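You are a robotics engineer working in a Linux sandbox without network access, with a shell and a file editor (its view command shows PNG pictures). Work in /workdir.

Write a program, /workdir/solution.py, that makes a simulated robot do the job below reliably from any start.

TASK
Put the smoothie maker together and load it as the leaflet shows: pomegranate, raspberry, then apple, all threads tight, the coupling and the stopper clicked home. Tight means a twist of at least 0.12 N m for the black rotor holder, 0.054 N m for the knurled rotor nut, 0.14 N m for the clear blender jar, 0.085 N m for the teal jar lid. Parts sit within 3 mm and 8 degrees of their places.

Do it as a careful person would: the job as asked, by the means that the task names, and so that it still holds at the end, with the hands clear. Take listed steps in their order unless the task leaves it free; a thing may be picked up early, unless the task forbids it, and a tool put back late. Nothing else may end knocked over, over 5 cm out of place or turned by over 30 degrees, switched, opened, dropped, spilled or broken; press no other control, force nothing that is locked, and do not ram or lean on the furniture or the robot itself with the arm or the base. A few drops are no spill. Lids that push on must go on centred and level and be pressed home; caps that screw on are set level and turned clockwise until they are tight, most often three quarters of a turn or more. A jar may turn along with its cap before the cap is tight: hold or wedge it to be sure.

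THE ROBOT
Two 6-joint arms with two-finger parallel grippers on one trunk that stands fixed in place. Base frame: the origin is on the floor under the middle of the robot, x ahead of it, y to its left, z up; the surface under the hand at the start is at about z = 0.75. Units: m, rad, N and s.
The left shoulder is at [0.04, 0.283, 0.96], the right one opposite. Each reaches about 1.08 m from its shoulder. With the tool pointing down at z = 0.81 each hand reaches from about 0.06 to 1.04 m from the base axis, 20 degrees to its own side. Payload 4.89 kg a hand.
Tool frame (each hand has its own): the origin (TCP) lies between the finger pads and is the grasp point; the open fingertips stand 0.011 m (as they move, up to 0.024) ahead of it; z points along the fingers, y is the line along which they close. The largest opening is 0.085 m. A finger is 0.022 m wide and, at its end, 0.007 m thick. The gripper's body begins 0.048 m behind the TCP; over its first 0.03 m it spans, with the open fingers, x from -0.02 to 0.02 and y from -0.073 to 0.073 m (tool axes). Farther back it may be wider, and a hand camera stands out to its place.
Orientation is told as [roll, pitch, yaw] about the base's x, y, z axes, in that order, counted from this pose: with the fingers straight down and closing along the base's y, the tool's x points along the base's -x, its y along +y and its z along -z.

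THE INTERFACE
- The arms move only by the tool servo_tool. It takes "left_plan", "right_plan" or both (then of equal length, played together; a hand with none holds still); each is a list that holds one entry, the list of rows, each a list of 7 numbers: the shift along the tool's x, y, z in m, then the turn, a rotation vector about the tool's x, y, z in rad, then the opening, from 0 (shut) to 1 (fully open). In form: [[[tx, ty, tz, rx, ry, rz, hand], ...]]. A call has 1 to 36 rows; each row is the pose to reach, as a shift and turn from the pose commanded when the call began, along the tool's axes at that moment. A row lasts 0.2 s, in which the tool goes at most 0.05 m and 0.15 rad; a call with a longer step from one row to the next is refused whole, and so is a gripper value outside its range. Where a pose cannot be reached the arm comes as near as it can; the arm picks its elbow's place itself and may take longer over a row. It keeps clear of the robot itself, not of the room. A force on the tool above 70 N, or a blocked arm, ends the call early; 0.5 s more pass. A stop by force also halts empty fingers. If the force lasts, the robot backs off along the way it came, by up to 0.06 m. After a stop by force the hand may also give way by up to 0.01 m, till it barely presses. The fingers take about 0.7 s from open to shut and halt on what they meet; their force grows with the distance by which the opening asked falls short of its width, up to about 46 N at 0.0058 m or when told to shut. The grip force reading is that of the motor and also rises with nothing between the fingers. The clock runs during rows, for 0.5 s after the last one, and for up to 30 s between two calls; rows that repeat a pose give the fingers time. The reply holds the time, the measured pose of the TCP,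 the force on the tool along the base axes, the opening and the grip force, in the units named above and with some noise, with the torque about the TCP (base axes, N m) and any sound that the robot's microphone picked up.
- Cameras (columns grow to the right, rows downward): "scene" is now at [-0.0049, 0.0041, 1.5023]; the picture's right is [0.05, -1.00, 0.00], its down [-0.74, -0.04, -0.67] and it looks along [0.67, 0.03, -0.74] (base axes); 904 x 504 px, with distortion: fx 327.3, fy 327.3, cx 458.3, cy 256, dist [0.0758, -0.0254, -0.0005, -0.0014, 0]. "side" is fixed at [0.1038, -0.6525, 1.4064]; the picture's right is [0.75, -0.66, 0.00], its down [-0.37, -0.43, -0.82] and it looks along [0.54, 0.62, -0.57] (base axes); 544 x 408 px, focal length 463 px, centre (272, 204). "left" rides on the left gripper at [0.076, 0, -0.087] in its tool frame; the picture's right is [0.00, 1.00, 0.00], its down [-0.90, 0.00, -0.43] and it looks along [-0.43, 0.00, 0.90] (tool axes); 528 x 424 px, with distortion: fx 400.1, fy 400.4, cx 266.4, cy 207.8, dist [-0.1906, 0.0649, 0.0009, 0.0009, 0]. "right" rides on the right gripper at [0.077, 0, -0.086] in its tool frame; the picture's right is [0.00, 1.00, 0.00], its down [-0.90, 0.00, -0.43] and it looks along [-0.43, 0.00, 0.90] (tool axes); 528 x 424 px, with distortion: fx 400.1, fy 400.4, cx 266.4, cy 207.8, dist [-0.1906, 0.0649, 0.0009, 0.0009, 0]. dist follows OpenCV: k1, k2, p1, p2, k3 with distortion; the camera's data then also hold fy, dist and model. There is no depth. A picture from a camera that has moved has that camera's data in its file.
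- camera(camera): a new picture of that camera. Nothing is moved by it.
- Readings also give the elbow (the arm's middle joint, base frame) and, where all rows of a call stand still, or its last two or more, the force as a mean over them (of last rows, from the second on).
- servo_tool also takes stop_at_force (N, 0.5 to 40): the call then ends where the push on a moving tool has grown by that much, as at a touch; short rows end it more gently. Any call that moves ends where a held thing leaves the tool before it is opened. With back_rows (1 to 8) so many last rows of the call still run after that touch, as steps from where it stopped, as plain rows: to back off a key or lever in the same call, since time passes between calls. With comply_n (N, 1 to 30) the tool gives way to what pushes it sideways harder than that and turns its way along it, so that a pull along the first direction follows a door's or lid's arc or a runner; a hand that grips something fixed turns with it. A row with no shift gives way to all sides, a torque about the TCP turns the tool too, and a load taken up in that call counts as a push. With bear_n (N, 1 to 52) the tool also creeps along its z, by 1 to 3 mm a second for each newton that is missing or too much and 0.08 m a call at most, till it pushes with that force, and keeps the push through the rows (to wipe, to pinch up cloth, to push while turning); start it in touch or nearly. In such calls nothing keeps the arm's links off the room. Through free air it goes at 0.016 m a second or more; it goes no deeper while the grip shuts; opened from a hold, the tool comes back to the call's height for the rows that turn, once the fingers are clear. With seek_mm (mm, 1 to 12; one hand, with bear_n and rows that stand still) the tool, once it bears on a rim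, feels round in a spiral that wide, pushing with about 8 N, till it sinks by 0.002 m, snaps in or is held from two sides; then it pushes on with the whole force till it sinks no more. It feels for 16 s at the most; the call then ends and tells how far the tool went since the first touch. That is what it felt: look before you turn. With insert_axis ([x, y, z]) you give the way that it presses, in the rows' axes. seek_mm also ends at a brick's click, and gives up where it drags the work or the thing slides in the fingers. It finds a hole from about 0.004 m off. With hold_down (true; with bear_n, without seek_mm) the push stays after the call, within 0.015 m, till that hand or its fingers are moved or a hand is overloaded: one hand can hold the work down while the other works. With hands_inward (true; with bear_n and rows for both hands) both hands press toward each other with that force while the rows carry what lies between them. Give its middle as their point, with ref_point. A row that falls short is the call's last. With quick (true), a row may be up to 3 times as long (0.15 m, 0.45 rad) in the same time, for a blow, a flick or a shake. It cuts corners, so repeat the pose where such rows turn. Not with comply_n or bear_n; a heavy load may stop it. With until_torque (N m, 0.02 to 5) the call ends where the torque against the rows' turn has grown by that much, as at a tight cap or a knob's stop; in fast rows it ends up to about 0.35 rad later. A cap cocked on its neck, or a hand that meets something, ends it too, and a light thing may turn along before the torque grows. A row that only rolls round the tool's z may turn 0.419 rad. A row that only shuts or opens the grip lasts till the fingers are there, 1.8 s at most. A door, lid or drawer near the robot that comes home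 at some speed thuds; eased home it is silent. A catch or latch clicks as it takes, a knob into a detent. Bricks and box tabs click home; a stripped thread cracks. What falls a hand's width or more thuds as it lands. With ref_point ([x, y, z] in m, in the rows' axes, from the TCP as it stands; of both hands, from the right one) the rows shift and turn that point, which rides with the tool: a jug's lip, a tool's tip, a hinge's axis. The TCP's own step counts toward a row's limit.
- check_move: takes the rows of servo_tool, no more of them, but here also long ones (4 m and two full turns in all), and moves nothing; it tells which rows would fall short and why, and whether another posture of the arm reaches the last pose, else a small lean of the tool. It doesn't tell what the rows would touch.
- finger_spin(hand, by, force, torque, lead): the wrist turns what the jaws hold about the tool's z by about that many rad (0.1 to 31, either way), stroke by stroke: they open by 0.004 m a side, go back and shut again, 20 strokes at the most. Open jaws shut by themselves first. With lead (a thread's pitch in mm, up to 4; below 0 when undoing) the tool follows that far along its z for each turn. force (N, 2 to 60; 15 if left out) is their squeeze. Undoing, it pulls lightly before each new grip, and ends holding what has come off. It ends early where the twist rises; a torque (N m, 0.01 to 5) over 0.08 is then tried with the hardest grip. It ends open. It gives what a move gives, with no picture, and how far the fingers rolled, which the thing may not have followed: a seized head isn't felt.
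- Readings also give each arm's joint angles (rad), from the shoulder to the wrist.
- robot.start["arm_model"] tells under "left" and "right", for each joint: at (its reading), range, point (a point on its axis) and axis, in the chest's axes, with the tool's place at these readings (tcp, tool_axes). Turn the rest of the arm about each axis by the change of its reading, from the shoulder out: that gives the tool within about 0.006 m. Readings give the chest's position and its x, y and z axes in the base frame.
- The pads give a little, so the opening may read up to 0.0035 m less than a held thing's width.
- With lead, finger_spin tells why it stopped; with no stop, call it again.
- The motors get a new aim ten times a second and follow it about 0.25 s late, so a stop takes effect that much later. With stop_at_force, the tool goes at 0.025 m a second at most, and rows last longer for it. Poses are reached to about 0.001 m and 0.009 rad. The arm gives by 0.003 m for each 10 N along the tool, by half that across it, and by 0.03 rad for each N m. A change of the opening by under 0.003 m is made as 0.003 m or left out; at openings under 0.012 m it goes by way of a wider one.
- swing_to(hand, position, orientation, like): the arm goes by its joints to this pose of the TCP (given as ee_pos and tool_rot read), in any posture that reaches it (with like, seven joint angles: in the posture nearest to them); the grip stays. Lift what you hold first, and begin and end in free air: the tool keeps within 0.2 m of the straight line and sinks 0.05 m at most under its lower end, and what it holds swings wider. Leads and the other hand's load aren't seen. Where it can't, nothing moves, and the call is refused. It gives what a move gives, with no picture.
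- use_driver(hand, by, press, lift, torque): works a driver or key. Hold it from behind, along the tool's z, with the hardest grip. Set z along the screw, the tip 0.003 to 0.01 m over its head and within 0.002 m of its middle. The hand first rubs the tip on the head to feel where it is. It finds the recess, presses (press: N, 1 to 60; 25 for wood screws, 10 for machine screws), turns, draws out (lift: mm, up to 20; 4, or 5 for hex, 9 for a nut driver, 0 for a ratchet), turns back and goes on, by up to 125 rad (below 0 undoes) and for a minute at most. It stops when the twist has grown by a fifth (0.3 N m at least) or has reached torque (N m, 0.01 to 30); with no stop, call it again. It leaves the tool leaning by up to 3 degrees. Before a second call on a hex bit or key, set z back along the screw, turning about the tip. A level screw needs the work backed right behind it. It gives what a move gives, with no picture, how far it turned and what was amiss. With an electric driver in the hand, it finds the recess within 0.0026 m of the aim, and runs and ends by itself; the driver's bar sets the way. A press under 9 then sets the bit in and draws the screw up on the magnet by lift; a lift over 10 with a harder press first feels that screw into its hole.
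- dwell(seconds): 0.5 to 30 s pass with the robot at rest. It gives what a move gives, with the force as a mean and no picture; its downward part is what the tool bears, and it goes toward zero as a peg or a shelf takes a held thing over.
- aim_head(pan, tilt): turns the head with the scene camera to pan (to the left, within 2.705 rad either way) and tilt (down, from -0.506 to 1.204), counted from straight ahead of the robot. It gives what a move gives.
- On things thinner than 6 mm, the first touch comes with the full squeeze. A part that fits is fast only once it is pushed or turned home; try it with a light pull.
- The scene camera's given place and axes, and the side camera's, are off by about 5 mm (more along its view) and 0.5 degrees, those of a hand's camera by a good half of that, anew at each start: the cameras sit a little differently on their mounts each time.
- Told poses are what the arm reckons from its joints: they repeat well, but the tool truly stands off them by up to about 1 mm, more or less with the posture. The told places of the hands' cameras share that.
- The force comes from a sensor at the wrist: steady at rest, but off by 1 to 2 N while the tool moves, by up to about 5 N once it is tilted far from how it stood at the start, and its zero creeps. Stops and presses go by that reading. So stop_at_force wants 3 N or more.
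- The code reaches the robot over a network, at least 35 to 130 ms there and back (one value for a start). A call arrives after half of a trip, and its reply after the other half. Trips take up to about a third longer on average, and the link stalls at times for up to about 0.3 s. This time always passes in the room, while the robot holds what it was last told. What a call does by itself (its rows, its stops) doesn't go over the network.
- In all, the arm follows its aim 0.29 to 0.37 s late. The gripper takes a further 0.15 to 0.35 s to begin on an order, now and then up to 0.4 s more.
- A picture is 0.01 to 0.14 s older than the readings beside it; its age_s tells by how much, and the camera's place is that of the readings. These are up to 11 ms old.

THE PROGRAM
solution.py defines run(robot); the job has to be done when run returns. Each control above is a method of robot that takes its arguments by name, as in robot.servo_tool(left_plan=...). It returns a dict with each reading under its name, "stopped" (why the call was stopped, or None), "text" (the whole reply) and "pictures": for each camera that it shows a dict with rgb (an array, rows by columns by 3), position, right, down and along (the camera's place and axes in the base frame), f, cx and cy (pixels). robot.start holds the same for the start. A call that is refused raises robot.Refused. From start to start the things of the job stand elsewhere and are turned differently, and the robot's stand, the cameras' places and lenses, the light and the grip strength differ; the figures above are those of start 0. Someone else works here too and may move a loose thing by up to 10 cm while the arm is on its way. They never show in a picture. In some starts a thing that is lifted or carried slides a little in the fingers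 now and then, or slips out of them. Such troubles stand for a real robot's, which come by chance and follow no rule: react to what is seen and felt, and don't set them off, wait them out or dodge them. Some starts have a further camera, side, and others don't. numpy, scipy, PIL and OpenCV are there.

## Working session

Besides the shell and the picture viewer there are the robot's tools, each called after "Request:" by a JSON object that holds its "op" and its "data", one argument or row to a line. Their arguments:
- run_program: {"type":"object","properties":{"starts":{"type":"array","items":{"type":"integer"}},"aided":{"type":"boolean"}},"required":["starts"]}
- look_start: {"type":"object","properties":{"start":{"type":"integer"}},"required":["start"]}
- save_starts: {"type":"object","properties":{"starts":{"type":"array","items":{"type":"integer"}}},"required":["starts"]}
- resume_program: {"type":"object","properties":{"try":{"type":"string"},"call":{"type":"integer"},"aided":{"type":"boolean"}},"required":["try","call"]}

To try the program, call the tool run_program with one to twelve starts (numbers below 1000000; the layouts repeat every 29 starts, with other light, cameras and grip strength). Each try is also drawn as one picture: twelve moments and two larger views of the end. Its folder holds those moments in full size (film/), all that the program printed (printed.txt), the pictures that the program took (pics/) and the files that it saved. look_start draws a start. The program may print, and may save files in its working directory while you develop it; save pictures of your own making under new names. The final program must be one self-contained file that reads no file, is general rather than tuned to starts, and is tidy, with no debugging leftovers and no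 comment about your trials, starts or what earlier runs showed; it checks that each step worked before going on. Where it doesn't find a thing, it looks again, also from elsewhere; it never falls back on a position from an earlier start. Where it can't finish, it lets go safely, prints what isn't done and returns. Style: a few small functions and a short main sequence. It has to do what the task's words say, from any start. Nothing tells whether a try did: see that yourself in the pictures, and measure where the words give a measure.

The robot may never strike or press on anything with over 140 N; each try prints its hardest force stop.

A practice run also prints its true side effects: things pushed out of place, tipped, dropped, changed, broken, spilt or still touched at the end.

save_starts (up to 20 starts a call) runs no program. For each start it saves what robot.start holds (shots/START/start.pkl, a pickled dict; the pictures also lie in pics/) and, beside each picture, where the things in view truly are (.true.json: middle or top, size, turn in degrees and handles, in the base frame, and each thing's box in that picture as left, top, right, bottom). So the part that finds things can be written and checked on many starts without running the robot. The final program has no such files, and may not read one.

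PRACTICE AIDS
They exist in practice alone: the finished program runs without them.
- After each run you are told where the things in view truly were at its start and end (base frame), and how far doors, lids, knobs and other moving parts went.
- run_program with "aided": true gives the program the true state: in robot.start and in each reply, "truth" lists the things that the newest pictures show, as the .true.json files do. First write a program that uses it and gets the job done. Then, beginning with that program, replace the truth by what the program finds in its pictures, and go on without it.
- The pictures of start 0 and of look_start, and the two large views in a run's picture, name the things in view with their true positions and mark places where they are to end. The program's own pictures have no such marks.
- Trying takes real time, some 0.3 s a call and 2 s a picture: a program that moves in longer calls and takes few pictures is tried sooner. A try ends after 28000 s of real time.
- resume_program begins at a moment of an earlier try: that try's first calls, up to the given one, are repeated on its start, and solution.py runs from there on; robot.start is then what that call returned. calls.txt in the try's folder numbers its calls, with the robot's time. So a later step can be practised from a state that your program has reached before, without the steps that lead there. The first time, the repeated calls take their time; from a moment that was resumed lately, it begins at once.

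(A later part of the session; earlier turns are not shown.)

View /workdir/v/m0.png

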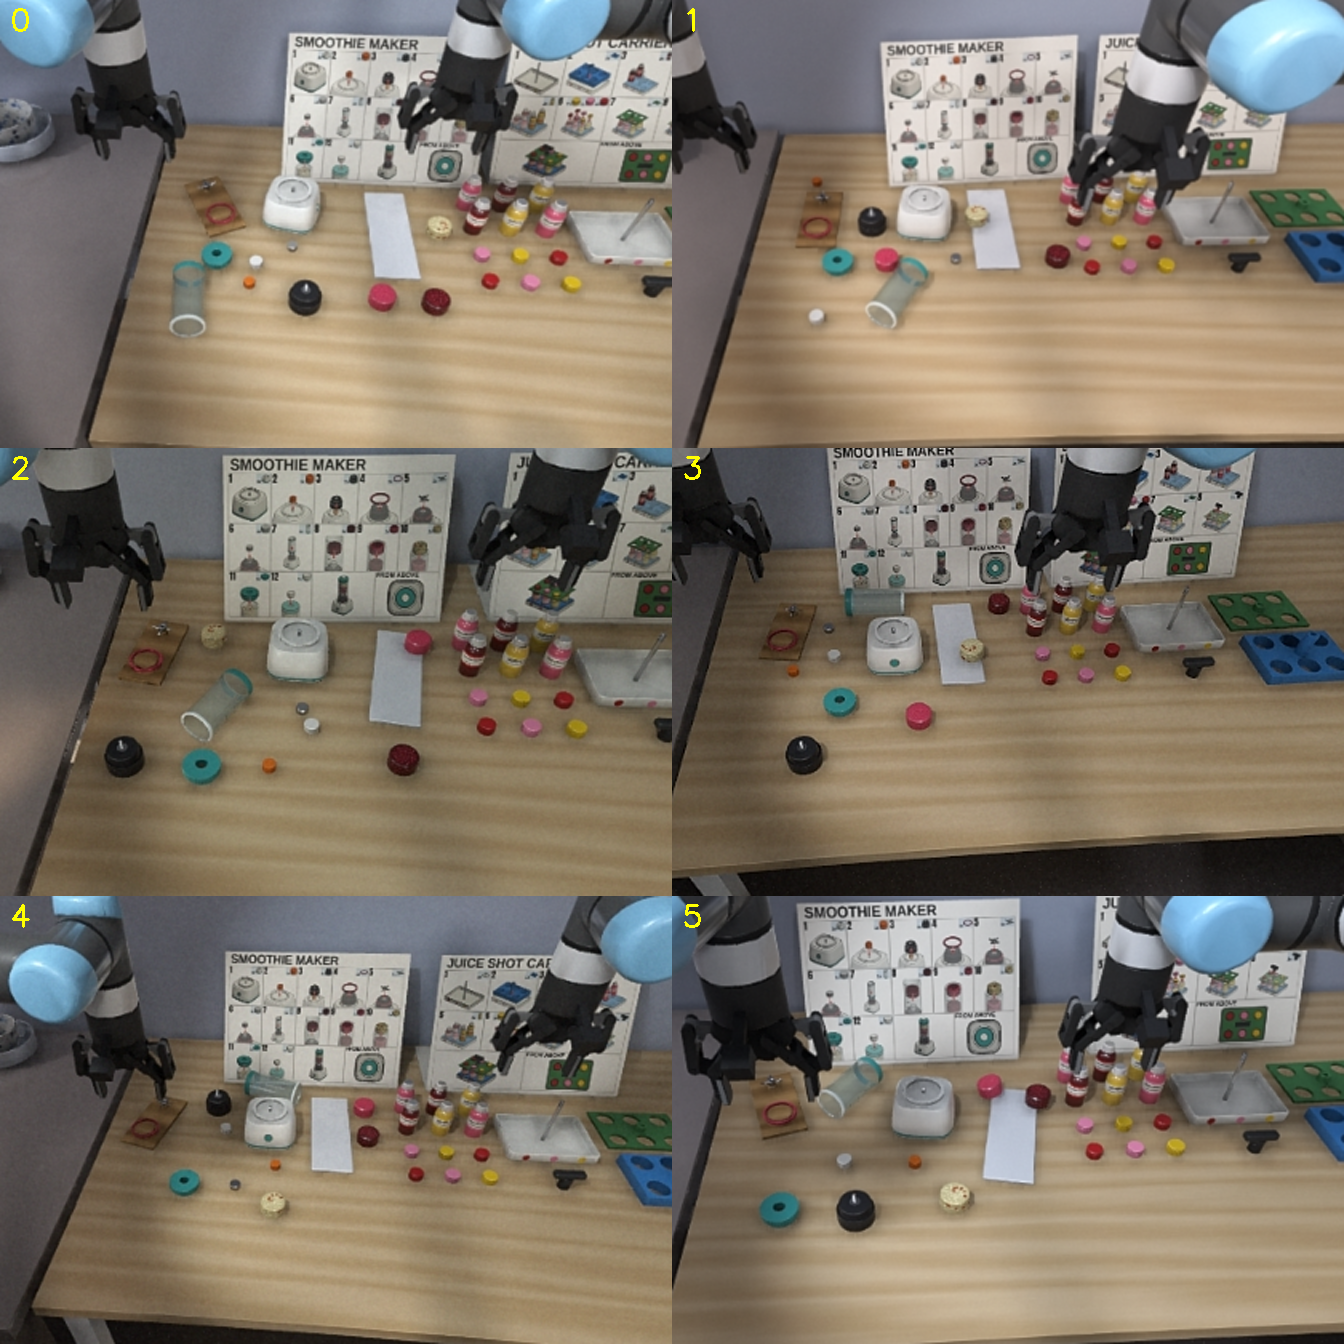

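View /workdir/v/m6.png

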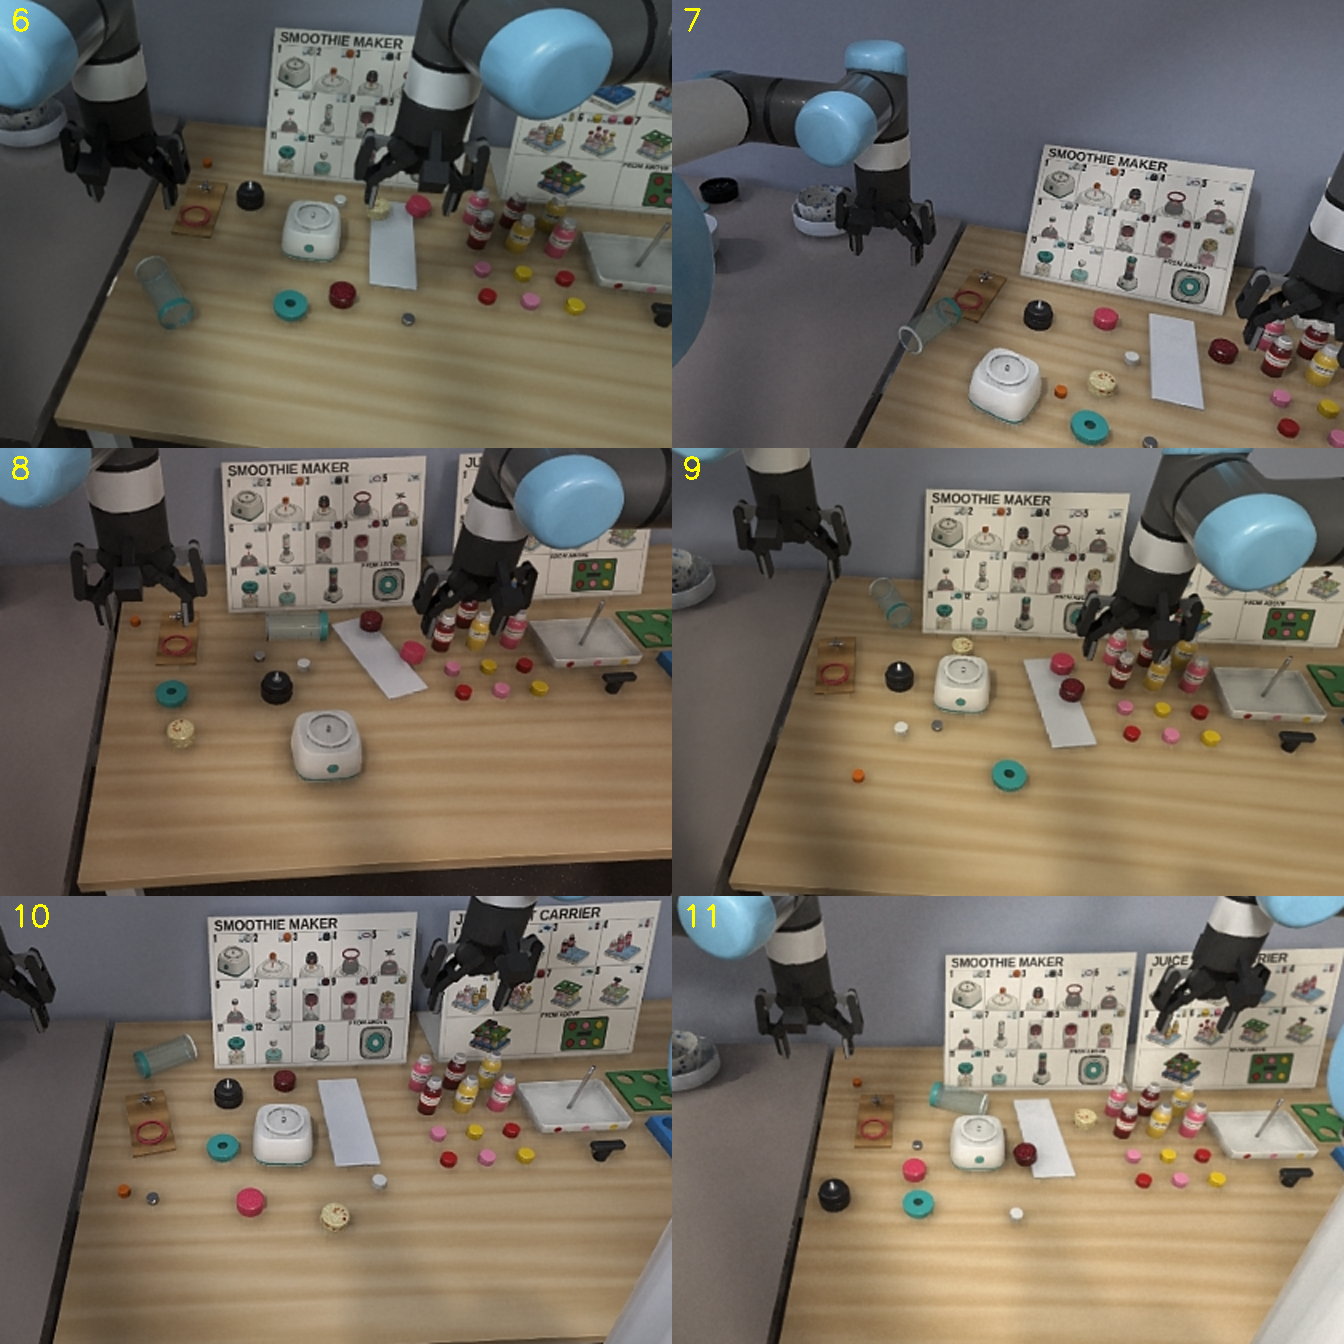

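```bash
cd /workdir; cat > lib0.py <<'E'
import numpy as np, cv2, json, pickle, time
from scipy.spatial.transform import Rotation as Rot
R0=np.diag([-1.,1,-1])
def rpy2R(r): return Rot.from_euler('xyz',r).as_matrix()@R0
def R2rpy(R): return Rot.from_matrix(R@R0).as_euler('xyz').tolist()
def down(yaw=0,pitch=0,roll=0): return rpy2R([roll,pitch,yaw])
class B:
    def __init__(s,robot):
        s.r=robot; s.last=robot.start; s.g={'left':1.,'right':1.}; s.truth={}; s.note(robot.start); s.n=0
    def note(s,rep):
        if 'left_ee_pos' in rep: s.last=rep
        for t in rep.get('truth',[]) or []: s.truth[t['name']]=t
        return rep
    def pose(s,h): return np.array(s.last[h+'_ee_pos']),rpy2R(s.last[h+'_tool_rot'])
    def rows(s,h,p,R,g=None,step=0.04,rstep=0.13):
        p0,Rc=s.pose(h); g=s.g[h] if g is None else g
        d=Rc.T@(np.array(p)-p0); w=Rot.from_matrix(Rc.T@R).as_rotvec()
        n=max(1,int(np.ceil(max(np.linalg.norm(d)/step,np.linalg.norm(w)/rstep))))
        return [[*(d*k/n),*(w*k/n),g] for k in range(1,n+1)]
    def servo(s,h,rows,**kw):
        rows=[[float(x) for x in r] for r in rows]
        s.g[h]=rows[-1][6]
        return s.note(s.r.servo_tool(**{h+'_plan':[rows]},**kw))
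    def move(s,h,p,R,g=None,step=0.04,rstep=0.13,**kw):
        while True:
            rows=s.rows(h,p,R,g,step,rstep)
            rep=s.servo(h,rows[:36],**kw)
            if len(rows)<=36 or rep['stopped']: return rep
    def grip(s,h,g): return s.servo(h,[[0,0,0,0,0,0,g]])
    def cam(s,c):
        return s.note(s.r.camera(camera=c))['pictures'][c]
    def show(s,h,tag=''):
        l=s.last
        print(tag,'t',l['t'],np.round(l[h+'_ee_pos'],4),np.round(l[h+'_tool_rot'],3),'F',l[h+'_ft_force'],'T',l[h+'_wrist_torque'],'w',l[h+'_gripper_width'],'gf',l[h+'_finger_force'],'stop',l['stopped'])
    def aim(s,h,target,dist,yaw=0,elev=90):
        """camera looks at target from dist, with elevation in deg"""
        R=down(yaw,np.radians(elev-64.5))
        al=R@np.array([-0.43,0,0.903]); c=np.array(target)-al*dist
        return c-R@np.array([0.076,0,-0.087]),R
E
cat > body.py <<'E'
def run(robot):
    b=B(robot)
    print(robot.start['truth'])
    T=b.truth
    b.move('left',[0.55,0.4,1.1],down())
    for dy in (0,):
      for tg,dist,el in (([1.0,-0.12,0.88],0.33,35),([1.0,-0.03,0.93],0.2,35),([1.0,-0.2,0.93],0.2,35),([0.98,-0.03,0.84],0.22,40),([0.98,-0.2,0.84],0.22,40)):
        p,R=b.aim('right',tg,dist,0,el)
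        rep=b.move('right',p,R); b.show('right')
        print(rep['text'], rep.keys(), rep['pictures'].keys())
        rep=robot.camera(camera='right'); print(rep['text'],rep.keys())
E
cat lib0.py body.py > solution.py
```

```text
(no output)
```

Request:
{"op": "run_program", "data": {
  "starts": [0],
  "aided": true
}}

```text
start 0: the program ran to its end; ended at 11 s after 11 calls; force stops 0; side effects: none; picture: runs/003_start0/film.png
truly, at the start (base frame, m): white motor base middle [0.796, -0.031, 0.788], turned -14.0 degrees; pink sealing ring middle [0.774, 0.115, 0.768], turned -65.0 degrees; steel rotor middle [0.856, 0.154, 0.771], turned -65.0 degrees; frozen pomegranate puck middle [0.573, -0.286, 0.763], turned -83.0 degrees; frozen raspberry puck middle [0.577, -0.194, 0.763], turned 115.0 degrees; frozen apple puck middle [0.758, -0.325, 0.763], turned -37.0 degrees; orange drive coupling middle [0.603, 0.046, 0.757], turned 169.0 degrees; black rotor holder middle [0.567, -0.056, 0.777], turned -66.0 degrees; knurled rotor nut middle [0.7, -0.033, 0.756], turned 110.0 degrees; clear blender jar middle [0.545, 0.149, 0.779], turned -173.0 degrees; teal jar lid middle [0.661, 0.112, 0.76], turned 171.0 degrees; white stopper middle [0.65, 0.036, 0.759], turned -17.0 degrees; long white plate middle [0.75, -0.23, 0.753], turned -90.0 degrees; red bottle cap middle [0.63, -0.395, 0.758], turned -90.0 degrees; pink bottle cap middle [0.695, -0.395, 0.758], turned -90.0 degrees; pomegranate shot bottle middle [0.77, -0.395, 0.79], turned -90.0 degrees
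truly, at the end (base frame, m): white motor base middle [0.796, -0.031, 0.788], turned -14.0 degrees; pink sealing ring middle [0.774, 0.115, 0.768], turned -65.0 degrees; steel rotor middle [0.856, 0.154, 0.771], turned -65.0 degrees; frozen pomegranate puck middle [0.573, -0.286, 0.763], turned -83.0 degrees; frozen raspberry puck middle [0.577, -0.194, 0.763], turned 115.0 degrees; frozen apple puck middle [0.758, -0.325, 0.763], turned -37.0 degrees; orange drive coupling middle [0.603, 0.046, 0.757], turned 169.0 degrees; black rotor holder middle [0.567, -0.056, 0.777], turned -66.0 degrees; knurled rotor nut middle [0.7, -0.033, 0.756], turned 110.0 degrees; clear blender jar middle [0.545, 0.149, 0.779], turned -173.0 degrees; teal jar lid middle [0.661, 0.112, 0.76], turned 171.0 degrees; white stopper middle [0.65, 0.036, 0.759], turned -17.0 degrees; smoothie maker leaflet middle [0.995, -0.22, 0.883], turned -91.0 degrees; long white plate middle [0.75, -0.23, 0.753], turned -90.0 degrees; raspberry shot bottle middle [0.84, -0.395, 0.79], turned -90.0 degrees; pomegranate shot bottle middle [0.77, -0.395, 0.79], turned -90.0 degrees
[0.0, -0.424, -0.003]
right_ft_force: [0.9, -0.4, 0.5]
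right_wrist_torque: [0.05, 0.11, 0.0]
right_gripper_width: 0.0852
right_finger_force: 0.1
right_joint angles: [0.319, 1.026, 0.0, 0.71, 2.142, 1.702, 0.295]
right_elbow: [0.4029, -0.2991, 1.1801]
right joints allow a turn about the tool's z of: [2.618, -3.316]
chest position: [0.0001, 0.0001, 0.9599]
chest axes: [[1.0, 0.0001, -0.0001], [-0.0001, 1.0, -0.0001], [0.0001, 0.0001, 1.0]]
head pan, tilt: [0.051, 0.838] dict_keys(['stopped', 'text', 't', 'left_ee_pos', 'left_tool_rot', 'left_ft_force', 'left_wrist_torque', 'left_gripper_width', 'left_finger_force', 'left_joint angles', 'left_elbow', 'right_ee_pos', 'right_tool_rot', 'right_ft_force', 'right_wrist_torque', 'right_gripper_width', 'right_finger_force', 'right_joint angles', 'right_elbow', "right joints allow a turn about the tool's z of", 'chest position', 'chest axes', 'head pan, tilt', 'truth', 'pictures']) dict_keys([])
taken dict_keys(['stopped', 'text', 'taken', 'truth', 'pictures'])
 t 11.1 [ 0.9165 -0.2005  0.9339] [ 0.006 -0.427 -0.004] F [0.7, 0.8, 0.3] T [-0.12, 0.09, -0.08] w 0.0852 gf 0.1 stop None
t: 11.1
left_ee_pos: [0.55, 0.3998, 1.0998]
left_tool_rot: [0.0, -0.002, 0.0]
left_ft_force: [0.7, 0.1, 0.1]
left_wrist_torque: [-0.02, 0.1, -0.01]
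left_gripper_width: 0.0852
left_finger_force: 0.1
left_joint angles: [-0.236, -0.044, 0.0, 1.724, 1.682, 1.571, -0.236]
left_elbow: [0.0439, 0.409, 1.3849]
right_ee_pos: [0.9165, -0.2005, 0.9339]
right_tool_rot: [0.006, -0.427, -0.004]
right_ft_force: [0.7, 0.8, 0.3]
right_wrist_torque: [-0.12, 0.09, -0.08]
right_gripper_width: 0.0852
right_finger_force: 0.1
right_joint angles: [0.11, 0.836, 0.0, 1.077, 2.339, 1.613, 0.105]
right_elbow: [0.3729, -0.3781, 1.2451]
right joints allow a turn about the tool's z of: [2.967, -3.142]
chest position: [0.0, 0.0, 0.9599]
chest axes: [[1.0, -0.0001, 0.0], [0.0001, 1.0, 0.0], [0.0, 0.0, 1.0]]
head pan, tilt: [0.051, 0.838] dict_keys(['stopped', 'text', 't', 'left_ee_pos', 'left_tool_rot', 'left_ft_force', 'left_wrist_torque', 'left_gripper_width', 'left_finger_force', 'left_joint angles', 'left_elbow', 'right_ee_pos', 'right_tool_rot', 'right_ft_force', 'right_wrist_torque', 'right_gripper_width', 'right_finger_force', 'right_joint angles', 'right_elbow', "right joints allow a turn about the tool's z of", 'chest position', 'chest axes', 'head pan, tilt', 'truth', 'pictures']) dict_keys([])
taken dict_keys(['stopped', 'text', 'taken', 'truth', 'pictures'])
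```

```bash
cd /workdir; ls runs/003_start0 runs/003_start0/pics; cat runs/003_start0/calls.txt; python3 -c "
import cv2,numpy as np,glob
fs=sorted(glob.glob('runs/003_start0/pics/*_right.png'))[1:]
ims=[cv2.resize(cv2.rotate(cv2.imread(f),cv2.ROTATE_180),None,fx=1.5,fy=1.5,interpolation=cv2.INTER_CUBIC) for f in fs]
ims=ims[1:]
cv2.imwrite('v/a.png',np.vstack([np.hstack(ims[i:i+2]) for i in (0,2)]))
"
```

```text
runs/003_start0:
calls.txt
film
film.png
pics
printed.txt
solution.py

runs/003_start0/pics:
000_left.json
000_left.png
000_right.json
000_right.png
000_scene.json
000_scene.png
000_side.json
000_side.png
003_right.json
003_right.png
006_right.json
006_right.png
008_right.json
008_right.png
010_right.json
010_right.png
013_right.json
013_right.png
1 2.0 s servo_tool
2 3.9 s servo_tool
3 4.0 s camera
4 5.6 s servo_tool
5 5.7 s camera
6 7.4 s servo_tool
7 7.5 s camera
8 9.3 s servo_tool
9 9.4 s camera
10 11.1 s servo_tool
11 11.2 s camera
```

View /workdir/v/a.png

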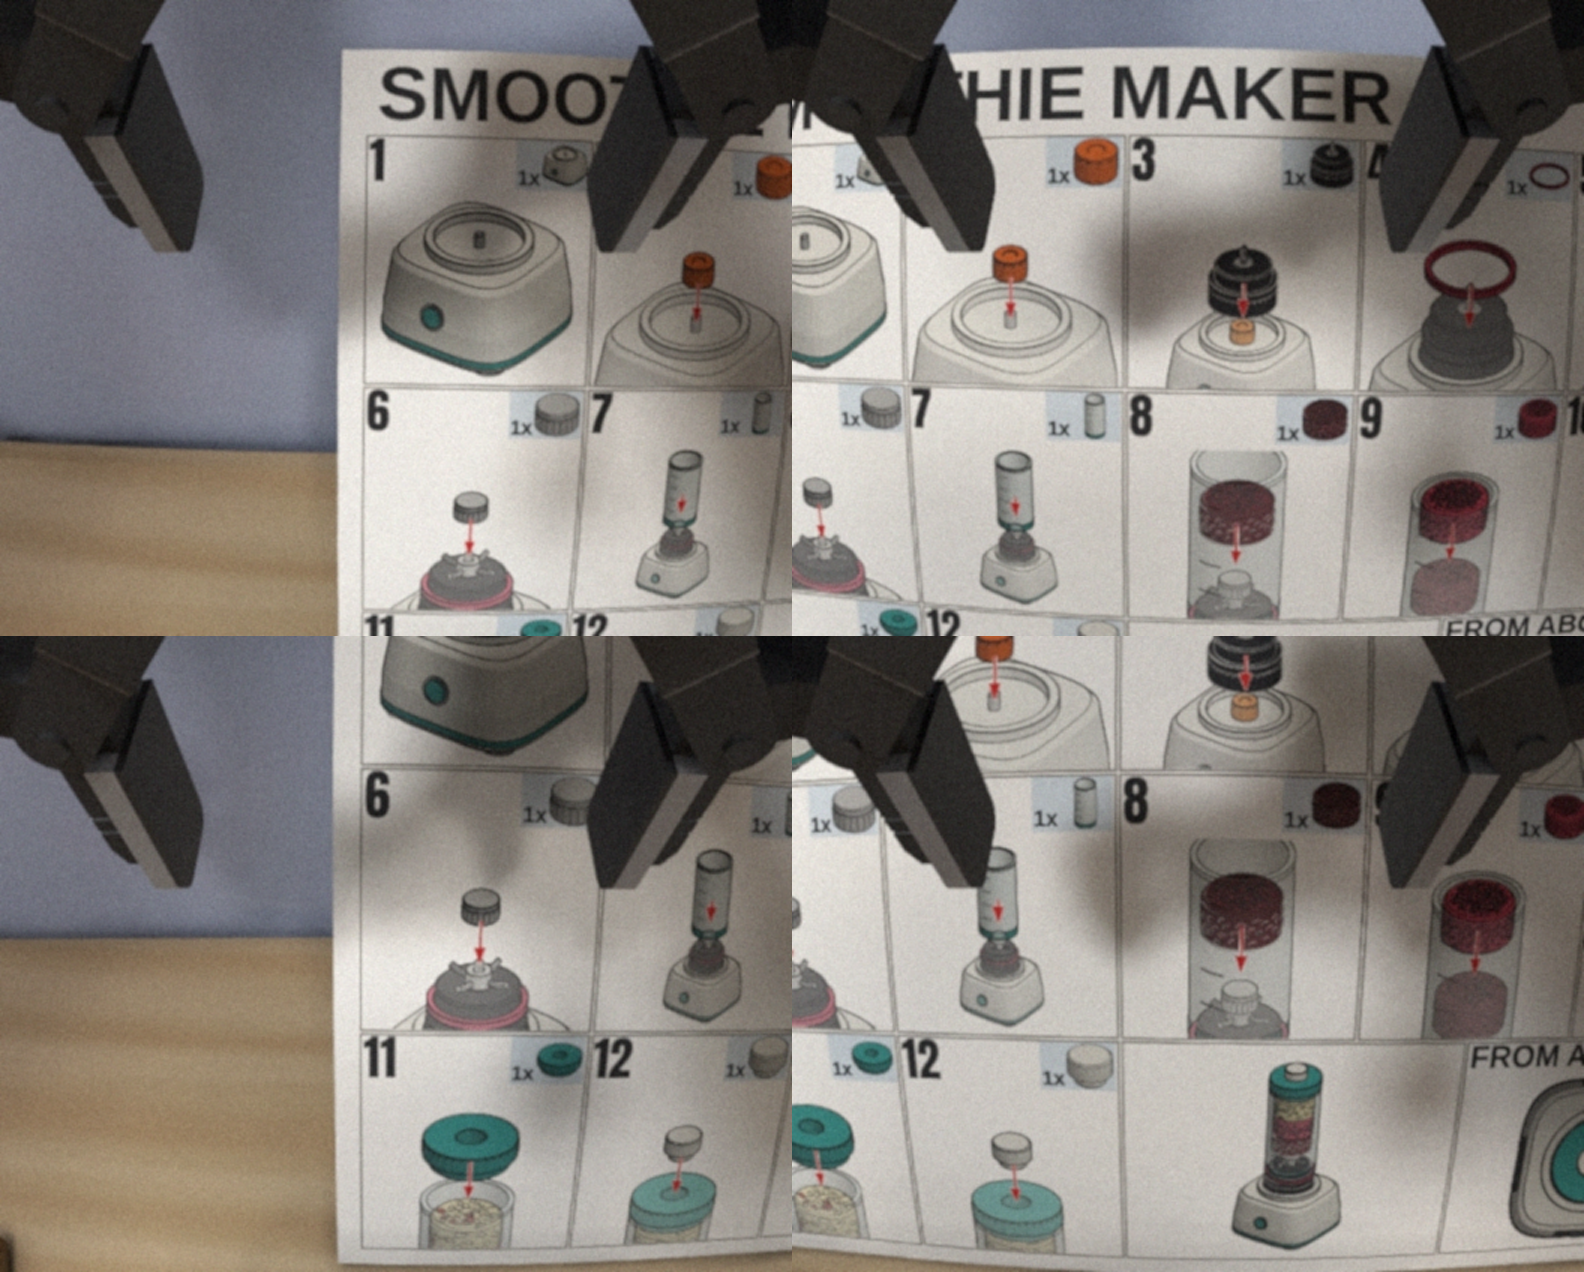

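```bash
cd /workdir; cat > body.py <<'E'
def run(robot):
    b=B(robot)
    T=b.truth
    b.move('left',[0.55,0.45,1.1],down())
    def shot(h,tg,dist,el,name,yaw=0):
        p,R=b.aim(h,tg,dist,yaw,el)
        rep=b.move(h,p,R); b.show(h,name)
        pic=b.cam(h); cv2.imwrite(f'my_{name}.png',pic['rgb'][::-1,::-1,::-1])
    shot('right',[1.0,-0.33,0.92],0.2,35,'leaf')
    shot('right',[0.796,-0.031,0.826],0.17,80,'base')
    shot('right',[0.796,-0.031,0.82],0.2,45,'base2')
    shot('right',[0.7,-0.033,0.756],0.15,60,'nut')
    shot('right',[0.567,-0.056,0.85],0.17,60,'h0')
    shot('right',[0.567,-0.056,0.78],0.17,70,'holder')
    shot('right',[0.567,-0.056,0.785],0.17,25,'holder2')
    b.move('right',[0.55,-0.3,1.1],down())
    shot('left',[0.625,0.04,0.76],0.16,75,'coup')
    shot('left',[0.661,0.112,0.76],0.16,75,'lid')
    shot('left',[0.774,0.115,0.768],0.16,70,'ring')
    shot('left',[0.856,0.154,0.771],0.15,70,'rotor')
    shot('left',[0.856,0.154,0.771],0.16,40,'rotor2')
    shot('left',[0.774,0.115,0.768],0.17,40,'ring2')
    shot('left',[0.545,0.149,0.779],0.2,80,'jar')
    shot('left',[0.5,0.149,0.779],0.22,35,'jar2')
E
cat lib0.py body.py > solution.py
```

```text
(no output)
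```

Request:
{"op": "run_program", "data": {
  "starts": [0],
  "aided": true
}}

```text
start 0: the program ran to its end; ended at 35 s after 32 calls; force stops 0; side effects: none; picture: runs/004_start0/film.png
truly, at the start (base frame, m): white motor base middle [0.796, -0.031, 0.788], turned -14.0 degrees; pink sealing ring middle [0.774, 0.115, 0.768], turned -65.0 degrees; steel rotor middle [0.856, 0.154, 0.771], turned -65.0 degrees; frozen pomegranate puck middle [0.573, -0.286, 0.763], turned -83.0 degrees; frozen raspberry puck middle [0.577, -0.194, 0.763], turned 115.0 degrees; frozen apple puck middle [0.758, -0.325, 0.763], turned -37.0 degrees; orange drive coupling middle [0.603, 0.046, 0.757], turned 169.0 degrees; black rotor holder middle [0.567, -0.056, 0.777], turned -66.0 degrees; knurled rotor nut middle [0.7, -0.033, 0.756], turned 110.0 degrees; clear blender jar middle [0.545, 0.149, 0.779], turned -173.0 degrees; teal jar lid middle [0.661, 0.112, 0.76], turned 171.0 degrees; white stopper middle [0.65, 0.036, 0.759], turned -17.0 degrees; long white plate middle [0.75, -0.23, 0.753], turned -90.0 degrees; red bottle cap middle [0.63, -0.395, 0.758], turned -90.0 degrees; pink bottle cap middle [0.695, -0.395, 0.758], turned -90.0 degrees; pomegranate shot bottle middle [0.77, -0.395, 0.79], turned -90.0 degrees
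truly, at the end (base frame, m): white motor base middle [0.796, -0.031, 0.788], turned -14.0 degrees; pink sealing ring middle [0.774, 0.115, 0.768], turned -65.0 degrees; steel rotor middle [0.856, 0.154, 0.771], turned -65.0 degrees; frozen pomegranate puck middle [0.573, -0.286, 0.763], turned -83.0 degrees; frozen raspberry puck middle [0.577, -0.194, 0.763], turned 115.0 degrees; frozen apple puck middle [0.758, -0.325, 0.763], turned -37.0 degrees; orange drive coupling middle [0.603, 0.046, 0.757], turned 169.0 degrees; black rotor holder middle [0.567, -0.056, 0.777], turned -66.0 degrees; knurled rotor nut middle [0.7, -0.033, 0.756], turned 110.0 degrees; clear blender jar middle [0.545, 0.149, 0.779], turned -173.0 degrees; teal jar lid middle [0.661, 0.112, 0.76], turned 171.0 degrees; white stopper middle [0.65, 0.036, 0.759], turned -17.0 degrees; red bottle cap middle [0.63, -0.395, 0.758], turned -90.0 degrees; pink bottle cap middle [0.695, -0.395, 0.758], turned -90.0 degrees; pink bottle cap middle [0.63, -0.465, 0.758], turned -90.0 degrees; small drying board middle [0.813, 0.134, 0.76], turned -65.0 degrees
leaf t 4.7 [ 0.9449 -0.3302  0.9968] [ 0.002 -0.51   0.   ] F [0.7, 0.2, 0.2] T [-0.04, 0.09, -0.03] w 0.0852 gf 0.1 stop None
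base t 7.4 [ 0.8194 -0.0386  0.8897] [ 0.002  0.241 -0.002] F [0.3, -0.3, -0.6] T [0.08, 0.12, 0.01] w 0.0852 gf 0.1 stop None
base2 t 9.4 [ 0.7556 -0.0313  0.9057] [-0.003 -0.342  0.002] F [0.7, 0.3, 0.0] T [-0.04, 0.07, -0.04] w 0.0852 gf 0.1 stop None
nut t 11.0 [ 0.7072 -0.0327  0.8053] [ 0.    -0.075  0.001] F [0.8, 0.3, 0.0] T [-0.04, 0.12, -0.03] w 0.0852 gf 0.1 stop None
h0 t 13.1 [ 0.5651 -0.0561  0.9162] [ 0.    -0.077  0.002] F [0.4, 0.0, -0.1] T [0.01, 0.07, -0.04] w 0.0852 gf 0.0 stop None
holder t 14.4 [ 0.5757 -0.0563  0.8462] [-0.002  0.092 -0.007] F [0.4, 0.2, 0.1] T [-0.02, 0.08, -0.03] w 0.0852 gf 0.1 stop None
holder2 t 16.6 [ 0.527  -0.0563  0.8383] [ 0.006 -0.684  0.   ] F [1.5, 0.3, 0.9] T [-0.04, 0.2, -0.06] w 0.0852 gf 0.0 stop None
coup t 22.9 [0.6427 0.0395 0.816 ] [-0.002  0.185  0.   ] F [1.3, -0.2, -0.2] T [0.02, 0.2, -0.01] w 0.0852 gf 0.0 stop None
lid t 24.4 [0.6783 0.1129 0.8148] [-0.002  0.187  0.   ] F [0.6, 0.5, 0.1] T [-0.08, 0.08, 0.02] w 0.0852 gf 0.1 stop None
ring t 26.1 [0.7872 0.1149 0.8253] [-0.002  0.093  0.   ] F [0.0, -0.7, 0.3] T [0.09, -0.01, -0.02] w 0.0852 gf 0.1 stop None
rotor t 27.6 [0.8715 0.154  0.8178] [-0.002  0.094  0.   ] F [0.2, -0.7, -0.2] T [0.09, 0.03, -0.01] w 0.0852 gf 0.1 stop None
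rotor2 t 29.4 [0.839  0.1532 0.8273] [ 0.007 -0.424 -0.002] F [1.1, 2.4, -0.1] T [-0.3, 0.12, -0.16] w 0.0852 gf 0.0 stop None
ring2 t 30.9 [0.7493 0.1155 0.8292] [-0.002 -0.433  0.004] F [0.3, 1.6, -1.1] T [-0.2, -0.01, -0.1] w 0.0852 gf 0.0 stop None
jar t 33.0 [0.5607 0.1494 0.8727] [0.    0.267 0.   ] F [0.7, -0.7, 0.4] T [0.1, 0.08, -0.04] w 0.0852 gf 0.0 stop None
jar2 t 35.2 [0.4281 0.1496 0.8678] [-0.001 -0.51  -0.002] F [1.3, 1.8, 0.0] T [-0.21, 0.15, -0.14] w 0.0852 gf 0.1 stop None
```

```bash
cd /workdir; cat > mont.py <<'E'
import cv2,numpy as np,sys,os
# mont.py out cols scale files...
out=sys.argv[1]; cols=int(sys.argv[2]); sc=float(sys.argv[3]); fs=sys.argv[4:]
ims=[]
for f in fs:
    im=cv2.imread(f); im=cv2.resize(im,None,fx=sc,fy=sc,interpolation=cv2.INTER_CUBIC if sc>=1 else cv2.INTER_AREA)
    cv2.putText(im,os.path.basename(f)[:-4],(5,15),0,0.5,(0,255,255),1); ims.append(im)
H=max(i.shape[0] for i in ims); W=max(i.shape[1] for i in ims)
ims=[cv2.copyMakeBorder(i,0,H-i.shape[0],0,W-i.shape[1],0) for i in ims]
while len(ims)%cols: ims.append(ims[0]*0)
cv2.imwrite(out,np.vstack([np.hstack(ims[i:i+cols]) for i in range(0,len(ims),cols)]))
E
cd runs/004_start0; ls; python3 ../../mont.py ../../v/a.png 3 1 my_{leaf,base,base2,nut,holder,holder2}.png;  python3 ../../mont.py ../../v/b.png 3 1 my_{coup,lid,ring,rotor,rotor2,ring2,jar,jar2}.png
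```

```text
calls.txt
film
film.png
my_base.png
my_base2.png
my_coup.png
my_h0.png
my_holder.png
my_holder2.png
my_jar.png
my_jar2.png
my_leaf.png
my_lid.png
my_nut.png
my_ring.png
my_ring2.png
my_rotor.png
my_rotor2.png
pics
printed.txt
solution.py
```

View /workdir/v/a.png

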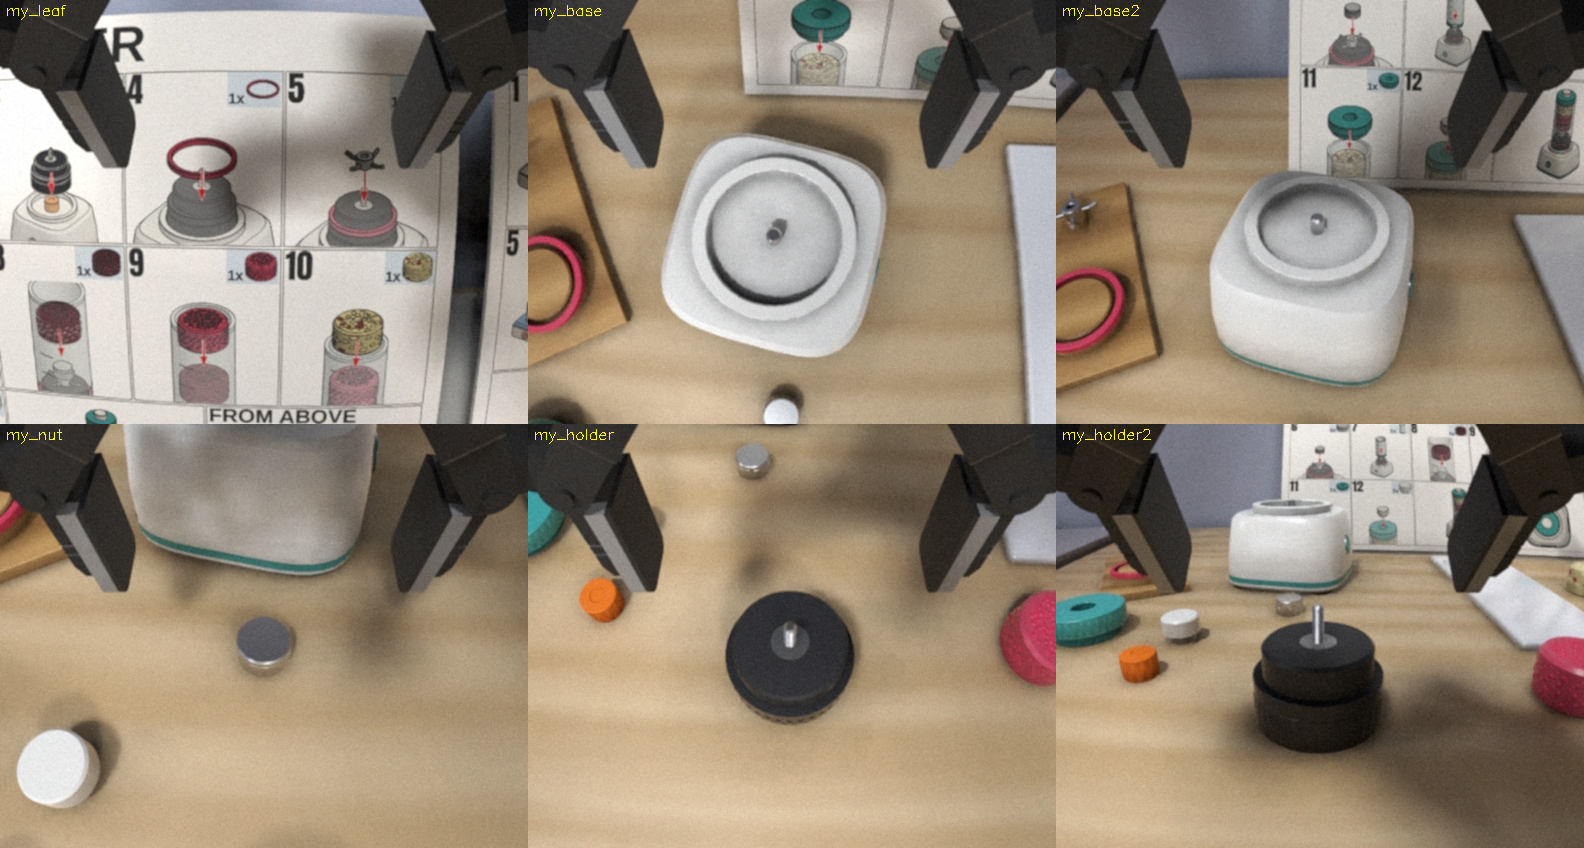

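View /workdir/v/b.png

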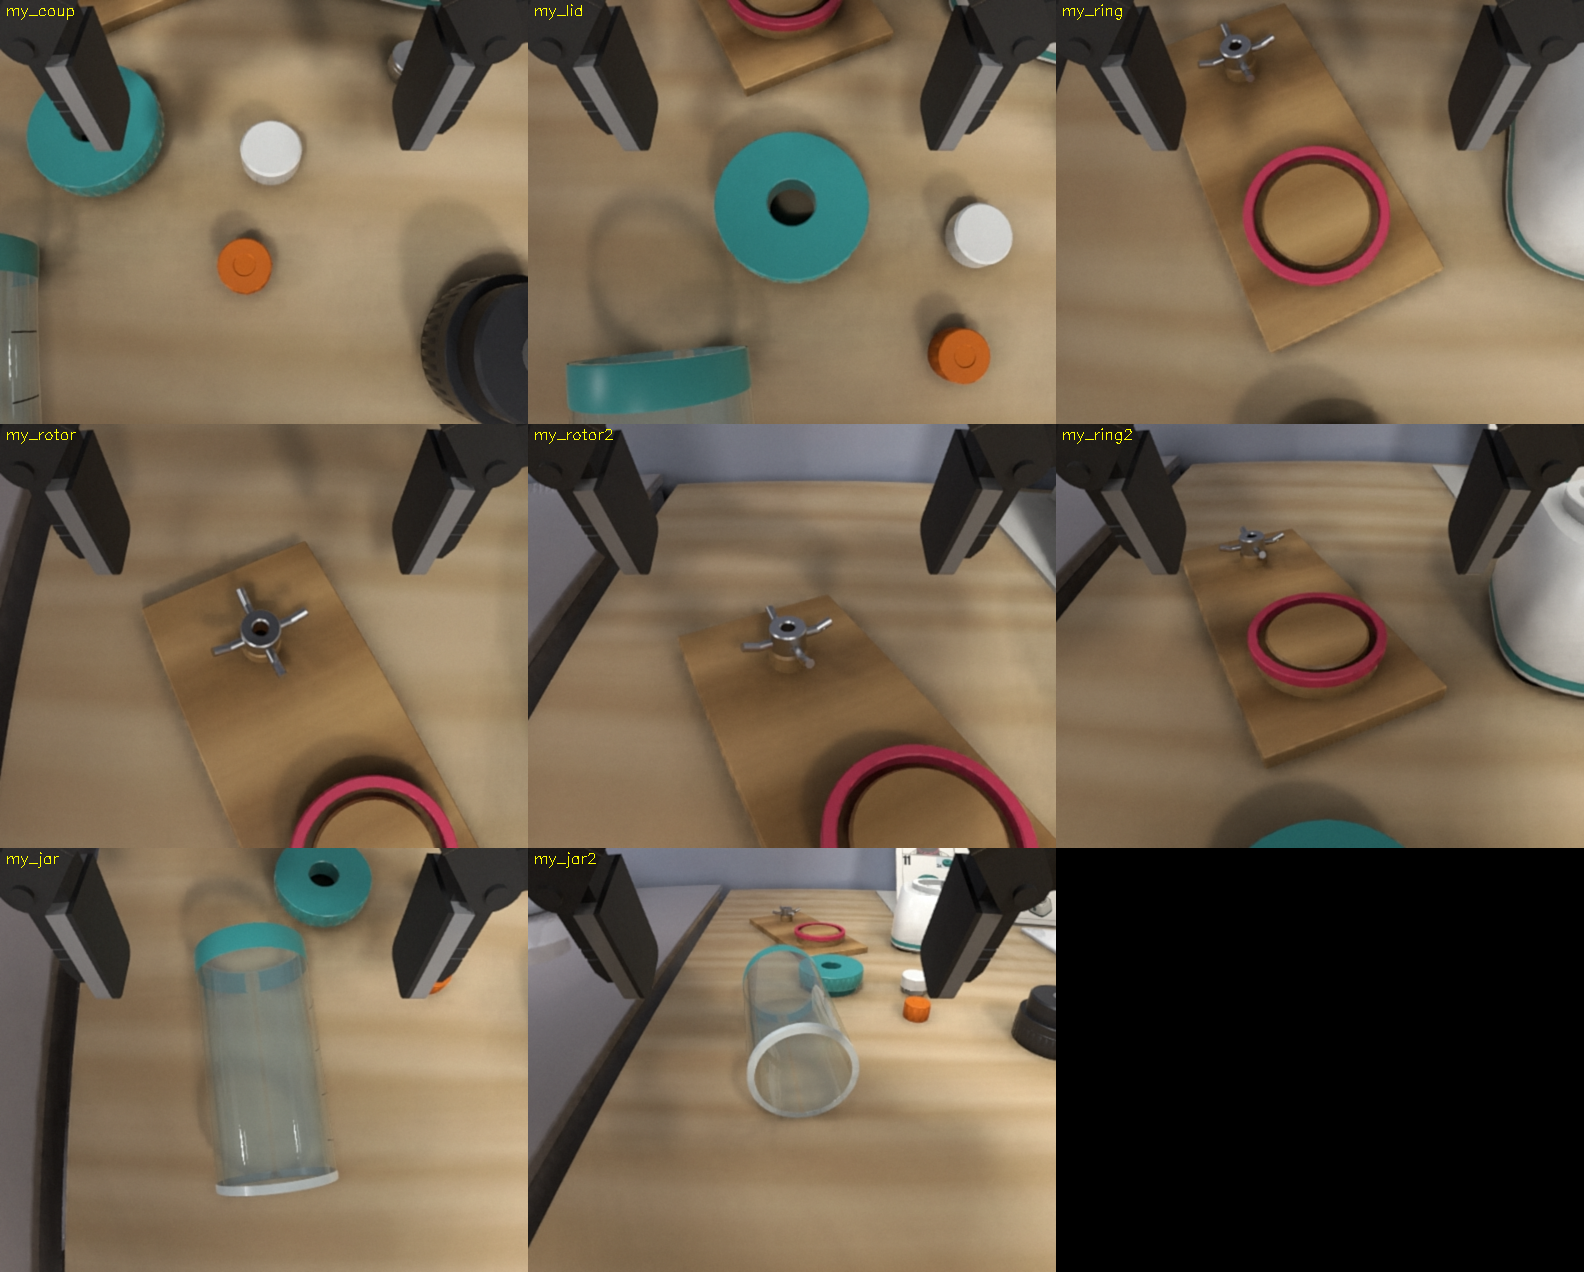

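```bash
cd /workdir; python3 - <<'E'
import json,glob,pickle,numpy as np,collections
S=collections.defaultdict(set)
for s in range(29):
    T={}
    for f in glob.glob(f'shots/{s}/pics/*.true.json'):
        for t in json.load(open(f))['things']: T[t['name']]=t; S[t['name']].add(tuple(t['size']))
    r=lambda c:min(np.hypot(c[0]-.06,c[1]-.42),np.hypot(c[0]-.06,c[1]+.42))
    print(s,'base %.3f'%r(T['white motor base']['centre']),[(k.split()[-1],round(float(r(t['centre'])),3)) for k,t in T.items() if r(t['centre'])>0.9 and 'bottle' not in k], [(t['centre'],t['yaw'],t['tilt']) for k,t in T.items() if 'leaf' in k])
for k,v in S.items(): print(k,v)
E
cat > body.py <<'E'
def run(robot):
    b=B(robot)
    b.move('left',[0.5,0.4,1.1],down())
    b.move('right',[0.45,-0.2,0.85],down())
    for w in (0.085,0.07,0.059,0.046,0.03,0.02,0.0):
        b.move('right',[0.45,-0.2,0.782],down(),g=w/0.085)
        b.grip('right',w/0.085); b.note(robot.dwell(seconds=0.5)); b.show('right',f'free {w}')
        b.move('right',[0.45,-0.2,0.755],down(),step=0.002,stop_at_force=3); b.show('right','touch')
        b.note(robot.dwell(seconds=0.5)); b.show('right','rest')
        b.move('right',[0.45,-0.2,0.782],down())
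    print(b.last['text'])
    b.move('right',[0.5,-0.15,0.95],down(),g=1)
    p,R=b.aim('left',[0.5,-0.15,1.02],0.35,-np.pi/2,0)
    print(robot.swing_to(hand='left',position=p.tolist(),orientation=R2rpy(R))['text'])
    b.note(robot.dwell(seconds=0.5))
    cv2.imwrite('my_g0.png',b.cam('left')['rgb'][::-1,::-1,::-1])
    b.move('right',[0.5,-0.15,0.95],down(np.pi/2),g=1)
    for w in (0.085,0.06,0.03,0):
        b.grip('right',w/0.085);b.note(robot.dwell(seconds=0.5))
        cv2.imwrite(f'my_g{w}_.png',b.cam('left')['rgb'][::-1,::-1,::-1])
    b.show('left');b.show('right')
E
cat lib0.py body.py > solution.py
```

```text
0 base 0.832 [] []
1 base 0.856 [('coupling', 0.924)] []
2 base 0.860 [] []
3 base 0.822 [('jar', 0.93)] []
4 base 0.863 [('puck', 0.907), ('jar', 0.976)] []
5 base 0.857 [('rotor', 0.901), ('nut', 0.931), ('jar', 0.913)] []
6 base 0.820 [('coupling', 0.94), ('stopper', 0.924)] []
7 base 0.718 [('rotor', 0.982), ('puck', 0.975), ('holder', 0.931)] []
8 base 0.596 [('rotor', 0.982), ('coupling', 0.961), ('jar', 0.902)] []
9 base 0.763 [('jar', 0.952)] []
10 base 0.708 [('jar', 0.925)] []
11 base 0.722 [('coupling', 0.936)] []
12 base 0.812 [('puck', 0.931), ('jar', 1.004)] []
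13 base 0.764 [('coupling', 0.901)] []
14 base 0.752 [('nut', 1.047), ('jar', 0.917)] []
15 base 0.822 [('rotor', 0.945), ('nut', 0.908), ('jar', 0.923)] []
16 base 0.806 [('puck', 0.903), ('lid', 0.912)] []
17 base 0.832 [] []
18 base 0.812 [] []
19 base 0.790 [('nut', 0.914), ('jar', 0.975)] []
20 base 0.599 [] []
21 base 0.722 [('rotor', 0.907), ('holder', 1.037), ('nut', 0.904), ('jar', 0.914), ('stopper', 0.912)] []
22 base 0.650 [('holder', 0.922)] []
23 base 0.856 [('puck', 0.963), ('coupling', 0.905), ('jar', 1.024)] []
24 base 0.864 [('coupling', 0.928), ('holder', 0.915)] []
25 base 0.690 [('jar', 0.924)] []
26 base 0.756 [('rotor', 0.934)] []
27 base 0.735 [('rotor', 0.963), ('jar', 0.949)] []
28 base 0.879 [] []
white motor base {(0.11, 0.11, 0.076)}
pink sealing ring {(0.059, 0.059, 0.005)}
steel rotor {(0.04, 0.04, 0.01)}
frozen pomegranate puck {(0.046, 0.046, 0.026)}
frozen raspberry puck {(0.046, 0.046, 0.026)}
frozen apple puck {(0.046, 0.046, 0.026)}
orange drive coupling {(0.021, 0.021, 0.014)}
black rotor holder {(0.059, 0.059, 0.055)}
knurled rotor nut {(0.021, 0.021, 0.012)}
clear blender jar {(0.059, 0.059, 0.122)}
teal jar lid {(0.059, 0.059, 0.021)}
white stopper {(0.025, 0.025, 0.018)}
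long white plate {(0.085, 0.24, 0.007)}
red bottle cap {(0.028, 0.028, 0.016)}
pink bottle cap {(0.028, 0.028, 0.016)}
pomegranate shot bottle {(0.036, 0.036, 0.08)}
small drying board {(0.08, 0.17, 0.02)}
yellow bottle cap {(0.028, 0.028, 0.016)}
apple shot bottle {(0.036, 0.036, 0.08)}
```

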